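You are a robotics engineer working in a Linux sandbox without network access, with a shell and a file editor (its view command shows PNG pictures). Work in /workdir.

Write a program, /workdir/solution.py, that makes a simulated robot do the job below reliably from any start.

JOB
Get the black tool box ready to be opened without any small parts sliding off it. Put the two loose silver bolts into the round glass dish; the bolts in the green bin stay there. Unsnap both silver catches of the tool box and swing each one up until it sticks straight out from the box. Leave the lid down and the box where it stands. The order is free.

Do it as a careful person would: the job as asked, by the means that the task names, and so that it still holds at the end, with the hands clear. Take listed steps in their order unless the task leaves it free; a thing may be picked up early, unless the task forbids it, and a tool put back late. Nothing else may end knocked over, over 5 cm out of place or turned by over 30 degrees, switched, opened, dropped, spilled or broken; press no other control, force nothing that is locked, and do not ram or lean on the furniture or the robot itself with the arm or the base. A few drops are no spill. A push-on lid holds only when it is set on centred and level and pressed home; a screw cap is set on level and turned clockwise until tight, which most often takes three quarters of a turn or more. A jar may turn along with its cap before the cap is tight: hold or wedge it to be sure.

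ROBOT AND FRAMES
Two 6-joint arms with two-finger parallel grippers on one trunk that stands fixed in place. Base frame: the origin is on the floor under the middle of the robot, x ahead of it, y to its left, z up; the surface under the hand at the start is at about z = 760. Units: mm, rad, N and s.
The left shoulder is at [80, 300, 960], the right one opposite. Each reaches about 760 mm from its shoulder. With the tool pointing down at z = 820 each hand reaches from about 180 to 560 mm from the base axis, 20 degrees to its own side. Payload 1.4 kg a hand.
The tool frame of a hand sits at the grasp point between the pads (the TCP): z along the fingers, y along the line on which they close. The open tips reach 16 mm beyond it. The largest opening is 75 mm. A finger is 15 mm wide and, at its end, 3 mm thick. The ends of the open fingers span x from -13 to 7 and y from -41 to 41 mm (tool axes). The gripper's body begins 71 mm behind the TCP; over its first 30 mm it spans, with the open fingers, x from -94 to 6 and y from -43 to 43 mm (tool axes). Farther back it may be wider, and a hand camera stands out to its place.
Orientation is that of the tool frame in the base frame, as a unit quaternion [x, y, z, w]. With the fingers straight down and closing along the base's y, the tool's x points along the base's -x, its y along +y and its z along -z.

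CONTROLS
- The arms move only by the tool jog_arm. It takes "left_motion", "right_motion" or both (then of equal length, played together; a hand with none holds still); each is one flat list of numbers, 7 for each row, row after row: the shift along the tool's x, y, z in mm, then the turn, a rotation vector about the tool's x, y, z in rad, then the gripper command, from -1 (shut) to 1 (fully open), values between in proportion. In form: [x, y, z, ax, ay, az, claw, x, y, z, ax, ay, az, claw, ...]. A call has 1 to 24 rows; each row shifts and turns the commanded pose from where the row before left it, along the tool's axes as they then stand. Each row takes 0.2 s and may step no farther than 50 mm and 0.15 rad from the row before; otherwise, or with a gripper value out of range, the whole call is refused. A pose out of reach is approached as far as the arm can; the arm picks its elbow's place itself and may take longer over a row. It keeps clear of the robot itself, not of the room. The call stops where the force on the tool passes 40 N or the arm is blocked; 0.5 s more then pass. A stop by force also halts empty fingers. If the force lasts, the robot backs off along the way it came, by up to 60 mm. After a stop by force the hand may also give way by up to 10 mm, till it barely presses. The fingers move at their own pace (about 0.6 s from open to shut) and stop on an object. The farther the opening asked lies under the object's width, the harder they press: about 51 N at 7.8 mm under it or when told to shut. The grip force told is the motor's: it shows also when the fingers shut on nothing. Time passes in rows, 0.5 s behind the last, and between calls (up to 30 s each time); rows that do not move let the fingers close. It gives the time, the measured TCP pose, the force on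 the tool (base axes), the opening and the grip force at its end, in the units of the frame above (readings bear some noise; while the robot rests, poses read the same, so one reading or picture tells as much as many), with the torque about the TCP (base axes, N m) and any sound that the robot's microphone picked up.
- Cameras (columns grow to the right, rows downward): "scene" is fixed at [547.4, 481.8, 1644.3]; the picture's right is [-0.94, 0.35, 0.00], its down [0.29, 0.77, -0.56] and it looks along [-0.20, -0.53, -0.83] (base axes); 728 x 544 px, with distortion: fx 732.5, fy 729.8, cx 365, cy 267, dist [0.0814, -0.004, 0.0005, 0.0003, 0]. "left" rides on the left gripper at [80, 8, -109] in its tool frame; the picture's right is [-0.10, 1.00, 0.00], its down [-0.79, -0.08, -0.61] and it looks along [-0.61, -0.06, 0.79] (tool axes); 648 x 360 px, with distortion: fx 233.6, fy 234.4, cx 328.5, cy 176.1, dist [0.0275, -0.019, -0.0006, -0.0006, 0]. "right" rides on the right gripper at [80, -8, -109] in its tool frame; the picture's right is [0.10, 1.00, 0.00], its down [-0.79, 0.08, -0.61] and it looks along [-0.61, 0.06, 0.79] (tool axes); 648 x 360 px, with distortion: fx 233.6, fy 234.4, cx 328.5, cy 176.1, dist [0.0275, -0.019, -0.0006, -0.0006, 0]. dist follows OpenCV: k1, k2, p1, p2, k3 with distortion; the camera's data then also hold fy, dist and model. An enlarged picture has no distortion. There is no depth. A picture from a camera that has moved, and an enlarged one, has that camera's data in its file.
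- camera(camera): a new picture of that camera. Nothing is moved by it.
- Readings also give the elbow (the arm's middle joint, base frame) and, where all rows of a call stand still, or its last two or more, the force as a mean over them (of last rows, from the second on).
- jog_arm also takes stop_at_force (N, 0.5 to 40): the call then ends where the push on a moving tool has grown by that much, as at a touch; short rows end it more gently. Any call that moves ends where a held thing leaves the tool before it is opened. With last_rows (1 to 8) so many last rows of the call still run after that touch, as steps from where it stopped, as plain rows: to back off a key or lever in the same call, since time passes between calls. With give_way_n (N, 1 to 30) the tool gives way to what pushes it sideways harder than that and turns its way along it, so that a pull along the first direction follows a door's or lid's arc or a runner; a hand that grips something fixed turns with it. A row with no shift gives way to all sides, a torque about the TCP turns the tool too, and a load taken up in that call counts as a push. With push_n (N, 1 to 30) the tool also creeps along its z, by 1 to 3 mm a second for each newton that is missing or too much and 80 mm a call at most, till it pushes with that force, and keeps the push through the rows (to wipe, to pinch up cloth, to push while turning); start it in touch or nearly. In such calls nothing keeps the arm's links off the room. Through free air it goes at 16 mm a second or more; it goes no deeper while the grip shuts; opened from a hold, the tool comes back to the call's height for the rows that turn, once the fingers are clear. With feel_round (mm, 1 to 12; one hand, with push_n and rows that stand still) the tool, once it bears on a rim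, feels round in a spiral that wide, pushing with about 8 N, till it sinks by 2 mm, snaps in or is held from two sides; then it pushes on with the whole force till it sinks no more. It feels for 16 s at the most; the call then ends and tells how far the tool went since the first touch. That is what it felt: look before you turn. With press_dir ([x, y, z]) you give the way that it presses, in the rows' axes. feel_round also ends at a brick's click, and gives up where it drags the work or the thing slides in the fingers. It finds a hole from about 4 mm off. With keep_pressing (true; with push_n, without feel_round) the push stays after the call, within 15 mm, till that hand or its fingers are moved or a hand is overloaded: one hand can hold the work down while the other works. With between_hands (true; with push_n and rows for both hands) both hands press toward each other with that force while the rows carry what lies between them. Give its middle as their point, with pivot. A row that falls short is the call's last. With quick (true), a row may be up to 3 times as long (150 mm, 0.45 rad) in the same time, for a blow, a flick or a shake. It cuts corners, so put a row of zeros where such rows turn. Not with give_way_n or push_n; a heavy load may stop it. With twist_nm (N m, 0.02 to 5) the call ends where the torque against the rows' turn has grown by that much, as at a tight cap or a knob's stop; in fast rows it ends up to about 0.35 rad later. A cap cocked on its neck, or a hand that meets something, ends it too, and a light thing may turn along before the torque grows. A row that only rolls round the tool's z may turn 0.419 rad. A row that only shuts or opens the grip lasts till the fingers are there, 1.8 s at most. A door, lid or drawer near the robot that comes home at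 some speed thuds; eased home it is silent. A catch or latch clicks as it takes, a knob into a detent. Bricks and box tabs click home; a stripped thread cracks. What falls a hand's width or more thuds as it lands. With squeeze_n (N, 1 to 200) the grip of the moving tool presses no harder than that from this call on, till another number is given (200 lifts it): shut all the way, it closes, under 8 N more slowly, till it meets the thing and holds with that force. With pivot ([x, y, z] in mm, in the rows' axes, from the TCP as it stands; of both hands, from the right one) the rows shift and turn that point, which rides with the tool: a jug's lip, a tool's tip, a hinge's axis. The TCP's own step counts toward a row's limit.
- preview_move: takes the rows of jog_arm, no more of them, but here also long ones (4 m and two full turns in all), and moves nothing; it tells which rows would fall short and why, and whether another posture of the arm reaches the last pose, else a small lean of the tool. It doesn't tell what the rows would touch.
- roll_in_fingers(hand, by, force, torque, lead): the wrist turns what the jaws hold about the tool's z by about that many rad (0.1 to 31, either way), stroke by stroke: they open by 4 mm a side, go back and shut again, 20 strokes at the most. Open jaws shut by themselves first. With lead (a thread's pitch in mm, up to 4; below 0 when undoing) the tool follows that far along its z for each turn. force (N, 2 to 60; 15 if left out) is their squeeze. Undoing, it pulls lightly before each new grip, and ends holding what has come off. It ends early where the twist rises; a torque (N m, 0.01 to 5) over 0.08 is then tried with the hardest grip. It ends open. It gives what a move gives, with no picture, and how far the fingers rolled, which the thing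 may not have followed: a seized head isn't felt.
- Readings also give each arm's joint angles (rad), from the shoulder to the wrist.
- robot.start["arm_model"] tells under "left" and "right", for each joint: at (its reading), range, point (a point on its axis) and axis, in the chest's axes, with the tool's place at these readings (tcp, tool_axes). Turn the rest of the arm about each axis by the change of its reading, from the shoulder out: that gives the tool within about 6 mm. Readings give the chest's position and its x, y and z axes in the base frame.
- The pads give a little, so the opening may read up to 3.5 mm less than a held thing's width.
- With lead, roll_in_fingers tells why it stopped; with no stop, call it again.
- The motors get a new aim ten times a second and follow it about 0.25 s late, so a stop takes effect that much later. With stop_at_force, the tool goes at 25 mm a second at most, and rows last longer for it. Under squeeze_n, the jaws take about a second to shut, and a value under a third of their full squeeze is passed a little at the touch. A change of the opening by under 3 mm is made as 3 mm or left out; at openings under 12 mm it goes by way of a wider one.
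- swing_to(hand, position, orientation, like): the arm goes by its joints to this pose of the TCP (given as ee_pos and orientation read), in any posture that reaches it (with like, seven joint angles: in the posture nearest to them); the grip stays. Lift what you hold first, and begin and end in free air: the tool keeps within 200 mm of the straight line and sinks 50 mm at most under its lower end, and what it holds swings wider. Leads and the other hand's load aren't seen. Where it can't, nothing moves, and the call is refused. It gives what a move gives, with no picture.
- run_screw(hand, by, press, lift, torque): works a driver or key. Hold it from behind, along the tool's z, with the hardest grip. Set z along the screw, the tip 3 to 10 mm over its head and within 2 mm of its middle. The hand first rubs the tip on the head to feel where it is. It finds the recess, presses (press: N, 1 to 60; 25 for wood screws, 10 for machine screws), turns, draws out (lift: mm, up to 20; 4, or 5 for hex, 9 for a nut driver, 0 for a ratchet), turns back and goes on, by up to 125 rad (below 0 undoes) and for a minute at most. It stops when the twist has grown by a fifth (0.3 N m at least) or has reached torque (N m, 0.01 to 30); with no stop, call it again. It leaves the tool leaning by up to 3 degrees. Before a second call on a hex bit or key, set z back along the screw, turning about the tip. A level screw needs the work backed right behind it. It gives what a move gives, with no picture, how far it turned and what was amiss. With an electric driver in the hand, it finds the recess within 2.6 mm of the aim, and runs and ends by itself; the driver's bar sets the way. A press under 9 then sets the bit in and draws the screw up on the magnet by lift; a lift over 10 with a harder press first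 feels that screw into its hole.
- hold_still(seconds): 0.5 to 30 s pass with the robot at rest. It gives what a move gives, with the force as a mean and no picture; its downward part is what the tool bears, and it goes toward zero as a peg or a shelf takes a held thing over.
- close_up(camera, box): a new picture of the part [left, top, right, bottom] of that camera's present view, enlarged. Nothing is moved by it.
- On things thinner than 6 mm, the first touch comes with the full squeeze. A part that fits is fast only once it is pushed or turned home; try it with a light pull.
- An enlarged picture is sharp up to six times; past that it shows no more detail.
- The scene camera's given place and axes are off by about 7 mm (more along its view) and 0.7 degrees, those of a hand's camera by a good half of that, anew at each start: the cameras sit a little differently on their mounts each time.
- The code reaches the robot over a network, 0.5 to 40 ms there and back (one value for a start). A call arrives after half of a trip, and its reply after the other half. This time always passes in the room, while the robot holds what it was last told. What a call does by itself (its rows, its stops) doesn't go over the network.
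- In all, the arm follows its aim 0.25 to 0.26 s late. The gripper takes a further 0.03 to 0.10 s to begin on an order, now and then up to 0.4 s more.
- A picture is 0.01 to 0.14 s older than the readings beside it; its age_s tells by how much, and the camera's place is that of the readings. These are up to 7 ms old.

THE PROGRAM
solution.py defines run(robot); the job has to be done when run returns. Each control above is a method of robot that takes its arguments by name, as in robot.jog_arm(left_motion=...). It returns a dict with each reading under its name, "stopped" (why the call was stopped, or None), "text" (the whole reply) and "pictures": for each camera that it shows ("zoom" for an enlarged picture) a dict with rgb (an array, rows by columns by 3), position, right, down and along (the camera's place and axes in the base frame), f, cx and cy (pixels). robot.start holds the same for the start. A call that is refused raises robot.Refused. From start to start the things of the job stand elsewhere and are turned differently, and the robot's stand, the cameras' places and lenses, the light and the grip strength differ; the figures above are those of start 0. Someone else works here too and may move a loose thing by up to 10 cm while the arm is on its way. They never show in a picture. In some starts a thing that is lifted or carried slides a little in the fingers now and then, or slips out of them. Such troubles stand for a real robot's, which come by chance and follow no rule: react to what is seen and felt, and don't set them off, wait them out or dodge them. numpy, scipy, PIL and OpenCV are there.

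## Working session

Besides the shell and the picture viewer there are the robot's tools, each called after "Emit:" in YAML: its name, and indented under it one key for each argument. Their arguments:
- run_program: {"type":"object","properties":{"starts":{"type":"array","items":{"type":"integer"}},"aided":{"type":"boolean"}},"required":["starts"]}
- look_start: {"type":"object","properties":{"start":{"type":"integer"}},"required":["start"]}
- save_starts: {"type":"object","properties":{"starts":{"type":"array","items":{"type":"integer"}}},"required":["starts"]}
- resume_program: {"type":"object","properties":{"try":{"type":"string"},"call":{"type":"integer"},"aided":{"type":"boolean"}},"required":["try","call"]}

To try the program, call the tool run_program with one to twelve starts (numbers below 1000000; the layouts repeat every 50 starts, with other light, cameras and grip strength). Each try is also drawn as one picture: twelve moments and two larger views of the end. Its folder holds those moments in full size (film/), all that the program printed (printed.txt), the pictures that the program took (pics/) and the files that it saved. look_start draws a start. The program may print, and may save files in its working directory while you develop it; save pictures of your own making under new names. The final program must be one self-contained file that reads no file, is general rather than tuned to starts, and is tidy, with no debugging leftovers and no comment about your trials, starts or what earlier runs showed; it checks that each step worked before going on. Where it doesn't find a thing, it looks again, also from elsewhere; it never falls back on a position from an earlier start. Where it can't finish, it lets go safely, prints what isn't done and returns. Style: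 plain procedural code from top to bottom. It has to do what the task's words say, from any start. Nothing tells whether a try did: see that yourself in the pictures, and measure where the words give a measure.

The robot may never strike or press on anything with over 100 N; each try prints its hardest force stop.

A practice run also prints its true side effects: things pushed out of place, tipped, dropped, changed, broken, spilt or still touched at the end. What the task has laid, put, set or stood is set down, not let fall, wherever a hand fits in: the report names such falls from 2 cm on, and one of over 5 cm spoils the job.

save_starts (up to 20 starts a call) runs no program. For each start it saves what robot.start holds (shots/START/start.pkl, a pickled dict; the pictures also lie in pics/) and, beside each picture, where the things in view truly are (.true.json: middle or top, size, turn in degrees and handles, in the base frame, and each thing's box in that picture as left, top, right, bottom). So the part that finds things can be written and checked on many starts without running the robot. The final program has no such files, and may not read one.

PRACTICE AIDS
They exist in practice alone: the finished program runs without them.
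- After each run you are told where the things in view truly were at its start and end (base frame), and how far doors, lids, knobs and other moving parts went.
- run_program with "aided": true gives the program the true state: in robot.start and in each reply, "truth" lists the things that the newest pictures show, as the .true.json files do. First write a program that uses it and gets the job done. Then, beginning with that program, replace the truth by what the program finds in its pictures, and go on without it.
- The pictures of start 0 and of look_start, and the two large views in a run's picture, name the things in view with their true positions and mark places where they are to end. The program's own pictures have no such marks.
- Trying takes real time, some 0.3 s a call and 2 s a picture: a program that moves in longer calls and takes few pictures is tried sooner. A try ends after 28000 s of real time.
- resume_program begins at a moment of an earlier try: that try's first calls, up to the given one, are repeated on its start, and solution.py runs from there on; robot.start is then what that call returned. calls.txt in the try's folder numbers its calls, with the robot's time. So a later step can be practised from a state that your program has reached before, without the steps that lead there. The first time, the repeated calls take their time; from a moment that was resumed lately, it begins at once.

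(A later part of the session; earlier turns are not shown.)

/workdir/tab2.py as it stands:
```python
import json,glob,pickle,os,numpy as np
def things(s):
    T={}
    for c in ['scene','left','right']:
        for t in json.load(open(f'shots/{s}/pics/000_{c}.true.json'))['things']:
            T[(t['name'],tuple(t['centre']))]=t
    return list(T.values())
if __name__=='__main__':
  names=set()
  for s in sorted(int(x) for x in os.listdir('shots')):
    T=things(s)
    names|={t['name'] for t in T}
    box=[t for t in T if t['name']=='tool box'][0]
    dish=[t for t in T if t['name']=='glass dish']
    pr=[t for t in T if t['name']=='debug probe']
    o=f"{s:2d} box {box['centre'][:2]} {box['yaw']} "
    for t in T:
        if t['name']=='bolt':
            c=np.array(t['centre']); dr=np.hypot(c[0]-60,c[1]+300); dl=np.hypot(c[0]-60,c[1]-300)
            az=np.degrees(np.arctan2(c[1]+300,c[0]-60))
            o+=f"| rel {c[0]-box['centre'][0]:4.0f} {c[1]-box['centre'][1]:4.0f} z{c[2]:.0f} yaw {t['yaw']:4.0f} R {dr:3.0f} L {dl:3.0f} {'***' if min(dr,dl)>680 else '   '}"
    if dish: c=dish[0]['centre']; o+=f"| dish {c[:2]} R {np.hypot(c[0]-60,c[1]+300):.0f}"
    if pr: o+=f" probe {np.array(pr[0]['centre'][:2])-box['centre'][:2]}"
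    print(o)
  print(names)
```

```bash
cd /workdir; python3 tab2.py | cut -c1-220; python3 - <<'E'
import cv2,numpy as np
ims=[cv2.imread(f'/workdir/shots/{s}/pics/000_{c}.png') for s in (0,26) for c in ('left','right')]
cv2.imwrite('/tmp/m.png',np.vstack([np.hstack(ims[:2]),np.hstack(ims[2:])]))
E
```

```text
 0 box [575.0, 100.0] -90.0 | rel  -23 -117 z945 yaw   89 R 568 L 585    | rel   45  -47 z945 yaw -141 R 662 L 612    | dish [486.0, -244.0] R 430 probe [ 103. -354.]
 1 box [625.0, 100.0] -90.0 | rel  -48  -32 z945 yaw -124 R 635 L 567    | rel   48 -185 z945 yaw  164 R 650 L 724    | dish [536.0, -321.0] R 476 probe [ 103. -354.]
 2 box [675.0, 50.0] -90.0 | rel  -74 -100 z945 yaw  124 R 596 L 644    | rel  -12 -103 z945 yaw -122 R 652 L 699    | dish [569.0, -349.0] R 511 probe [ 103. -354.]
 3 box [675.0, 0.0] -90.0 | rel   61   -3 z945 yaw  -58 R 738 L 741 ***| rel  -63   12 z945 yaw  -96 R 634 L 623    | dish [688.0, -425.0] R 640 probe [ 103. -354.]
 4 box [575.0, 0.0] -90.0 | rel   62 -166 z945 yaw   42 R 592 L 742    | rel   26  -80 z945 yaw  -85 R 584 L 661    | dish [494.0, -378.0] R 441 probe [ 103. -354.]
 5 box [675.0, 100.0] -90.0 | rel   63 -124 z945 yaw -139 R 732 L 751 ***| rel  -17 -100 z945 yaw  -66 R 669 L 669    | dish [625.0, -170.0] R 580 probe [ 103. -354.]
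 6 box [575.0, 0.0] -90.0 | rel    8 -105 z945 yaw  157 R 558 L 661    | rel  -62   -6 z945 yaw  130 R 540 L 547    | dish [543.0, -337.0] R 484 probe [ 103. -354.]
 7 box [625.0, 0.0] -90.0 | rel   48 -107 z945 yaw  -11 R 643 L 736    | rel  -74 -172 z943 yaw    3 R 507 L 681    | dish [599.0, -345.0] R 541
 8 box [625.0, 50.0] -90.0 | rel   55  -89 z945 yaw   -7 R 673 L 707    | rel  -51 -165 z945 yaw -145 R 546 L 661    | dish [667.0, -260.0] R 608 probe [ 103. -354.]
 9 box [575.0, 0.0] -90.0 | rel   36 -168 z945 yaw  -59 R 567 L 723    | rel   57  -69 z945 yaw  173 R 617 L 681    | dish [533.0, -423.0] R 489 probe [ 103. -354.]
10 box [625.0, 50.0] -90.0 | rel  -44  -32 z945 yaw   -7 R 610 L 592    | rel  -27 -142 z945 yaw -105 R 577 L 666    | dish [666.0, -315.0] R 606 probe [ 103. -354.]
11 box [625.0, 50.0] -90.0 | rel  -21  -30 z945 yaw  -98 R 631 L 612    | rel   -9 -103 z945 yaw  136 R 608 L 659    | dish [651.0, -253.0] R 593 probe [ 103. -354.]
12 box [625.0, 100.0] -90.0 | rel   42 -163 z945 yaw  135 R 652 L 707    | rel  -79 -148 z945 yaw  105 R 547 L 598    | dish [575.0, -247.0] R 518 probe [ 103. -354.]
13 box [625.0, 100.0] -90.0 | rel   -7 -174 z945 yaw  -77 R 602 L 672    | rel  -50  -71 z945 yaw   73 R 611 L 582    | dish [603.0, -246.0] R 546 probe [ 103. -354.]
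14 box [675.0, 50.0] -90.0 | rel   16 -176 z945 yaw -129 R 655 L 761    | rel  -39  -93 z945 yaw   59 R 631 L 670    | dish [556.0, -246.0] R 499 probe [ 103. -354.]
15 box [575.0, 50.0] -90.0 | rel    6 -160 z945 yaw   24 R 555 L 663    | rel  -66 -165 z945 yaw   81 R 486 L 611    | dish [579.0, -285.0] R 519 probe [ 103. -354.]
16 box [675.0, 50.0] -90.0 | rel   27 -104 z945 yaw   61 R 688 L 733 ***| rel  -79 -176 z945 yaw  -96 R 564 L 685    | dish [592.0, -381.0] R 538
17 box [575.0, 100.0] -90.0 | rel   20 -120 z945 yaw  112 R 604 L 623    | rel  -81  -70 z945 yaw  -96 R 545 L 511    | dish [451.0, -268.0] R 392 probe [ 103. -354.]
18 box [575.0, 50.0] -90.0 | rel  -38  -51 z945 yaw   71 R 563 L 564    | rel   25 -156 z945 yaw  127 R 574 L 676    | dish [526.0, -346.0] R 468 probe [ 103. -354.]
19 box [625.0, 100.0] -90.0 | rel   73  -69 z945 yaw  138 R 719 L 692 ***| rel  -44 -109 z945 yaw  -66 R 597 L 606    | dish [630.0, -269.0] R 571 probe [ 103. -354.]
20 box [625.0, 0.0] -90.0 | rel    0 -111 z945 yaw   12 R 596 L 699    | rel  -66  -89 z945 yaw  -84 R 542 L 633    | dish [569.0, -397.0] R 518
21 box [575.0, 0.0] -90.0 | rel    6 -157 z945 yaw  -20 R 540 L 693    | rel  -37  -21 z945 yaw -112 R 553 L 576    | dish [608.0, -316.0] R 548 probe [ 103. -354.]
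22 box [675.0, 100.0] -90.0 | rel   82  -87 z945 yaw   31 R 764 L 754 ***| rel  -55 -171 z945 yaw   62 R 605 L 672    | dish [592.0, -250.0] R 534 probe [ 103. -354.]
23 box [625.0, 50.0] -90.0 | rel  -11  -99 z945 yaw  -78 R 608 L 655    | rel  -68 -171 z945 yaw  145 R 528 L 651    | dish [605.0, -297.0] R 545 probe [ 103. -354.]
24 box [575.0, 100.0] -90.0 | rel   63  -33 z945 yaw  -51 R 685 L 623    | rel  -53  -41 z945 yaw -136 R 585 L 521    | dish [490.0, -286.0] R 430 probe [ 103. -354.]
25 box [575.0, 0.0] -90.0 | rel  -12  -98 z945 yaw   40 R 542 L 641    | rel   56  -33 z945 yaw   59 R 630 L 661    | dish [570.0, -424.0] R 525 probe [ 103. -354.]
26 box [675.0, 100.0] -90.0 | rel   64 -122 z945 yaw  131 R 734 L 751 ***| rel  -65  -77 z945 yaw -151 R 638 L 616    | dish [559.0, -239.0] R 503 probe [ 103. -354.]
27 box [575.0, 50.0] -90.0 | rel  -35  -34 z945 yaw -109 R 575 L 558    | rel  -52 -160 z945 yaw -177 R 500 L 618    | dish [612.0, -346.0] R 554 probe [ 103. -354.]
28 box [625.0, 50.0] -90.0 | rel   93 -105 z945 yaw   80 R 702 L 748 ***| rel  -43 -159 z945 yaw   47 R 556 L 663    | dish [589.0, -382.0] R 535 probe [ 103. -354.]
29 box [625.0, 50.0] -90.0 | rel   67  -83 z945 yaw  100 R 686 L 714 ***| rel  -47  -73 z945 yaw -134 R 587 L 610    | dish [576.0, -279.0] R 516 probe [ 103. -354.]
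30 box [625.0, 0.0] -90.0 | rel   29 -104 z945 yaw -133 R 626 L 718    | rel  -51  -98 z945 yaw   62 R 552 L 650    | dish [632.0, -346.0] R 574 probe [ 103. -354.]
31 box [625.0, 50.0] -90.0 | rel  -72 -182 z945 yaw -153 R 521 L 655    | rel  -60  -34 z945 yaw  -90 R 596 L 579    | dish [605.0, -382.0] R 551 probe [ 103. -354.]
32 box [625.0, 100.0] -90.0 | rel   68  -82 z945 yaw   46 R 708 L 693 ***| rel  -48  -72 z945 yaw  168 R 612 L 584    | dish [535.0, -218.0] R 482 probe [ 103. -354.]
33 box [575.0, 0.0] -90.0 | rel   21 -139 z945 yaw   76 R 560 L 693    | rel  -68  -15 z945 yaw  -46 R 530 L 547    | dish [580.0, -392.0] R 528 probe [ 103. -354.]
34 box [675.0, 50.0] -90.0 | rel   55  -81 z945 yaw   -9 R 722 L 747 ***| rel  -15 -142 z945 yaw  -68 R 635 L 717    | dish [576.0, -279.0] R 516 probe [ 103. -354.]
35 box [575.0, 100.0] -90.0 | rel    1  -87 z945 yaw  158 R 604 L 590    | rel  -62  -56 z945 yaw   98 R 569 L 520    | dish [494.0, -246.0] R 437 probe [ 103. -354.]
36 box [625.0, 100.0] -90.0 | rel  -78  -64 z945 yaw  104 R 592 L 554    | rel  -27 -125 z945 yaw  -95 R 604 L 629    | dish [626.0, -255.0] R 568 probe [ 103. -354.]
37 box [625.0, 0.0] -90.0 | rel   71  -32 z945 yaw  171 R 690 L 717 ***| rel  -42  -52 z945 yaw  -41 R 579 L 630    | dish [575.0, -397.0] R 524 probe [ 103. -354.]
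38 box [675.0, 50.0] -90.0 | rel   26 -167 z945 yaw  141 R 667 L 765    | rel  -36  -87 z945 yaw   75 R 636 L 670    | dish [561.0, -257.0] R 503
39 box [575.0, 50.0] -90.0 | rel   75 -152 z945 yaw   99 R 622 L 714    | rel  -68  -78 z945 yaw  -31 R 523 L 554    | dish [498.0, -293.0] R 438 probe [ 103. -354.]
{'flux brush', 'left tool box catch', 'pink jumper wire', 'debug probe', 'red power plug', 'blue debug wire', 'orange jumper wire', 'purple wire', 'right tool box catch', 'tool box lid', 'green debug wire', 'long white j
```

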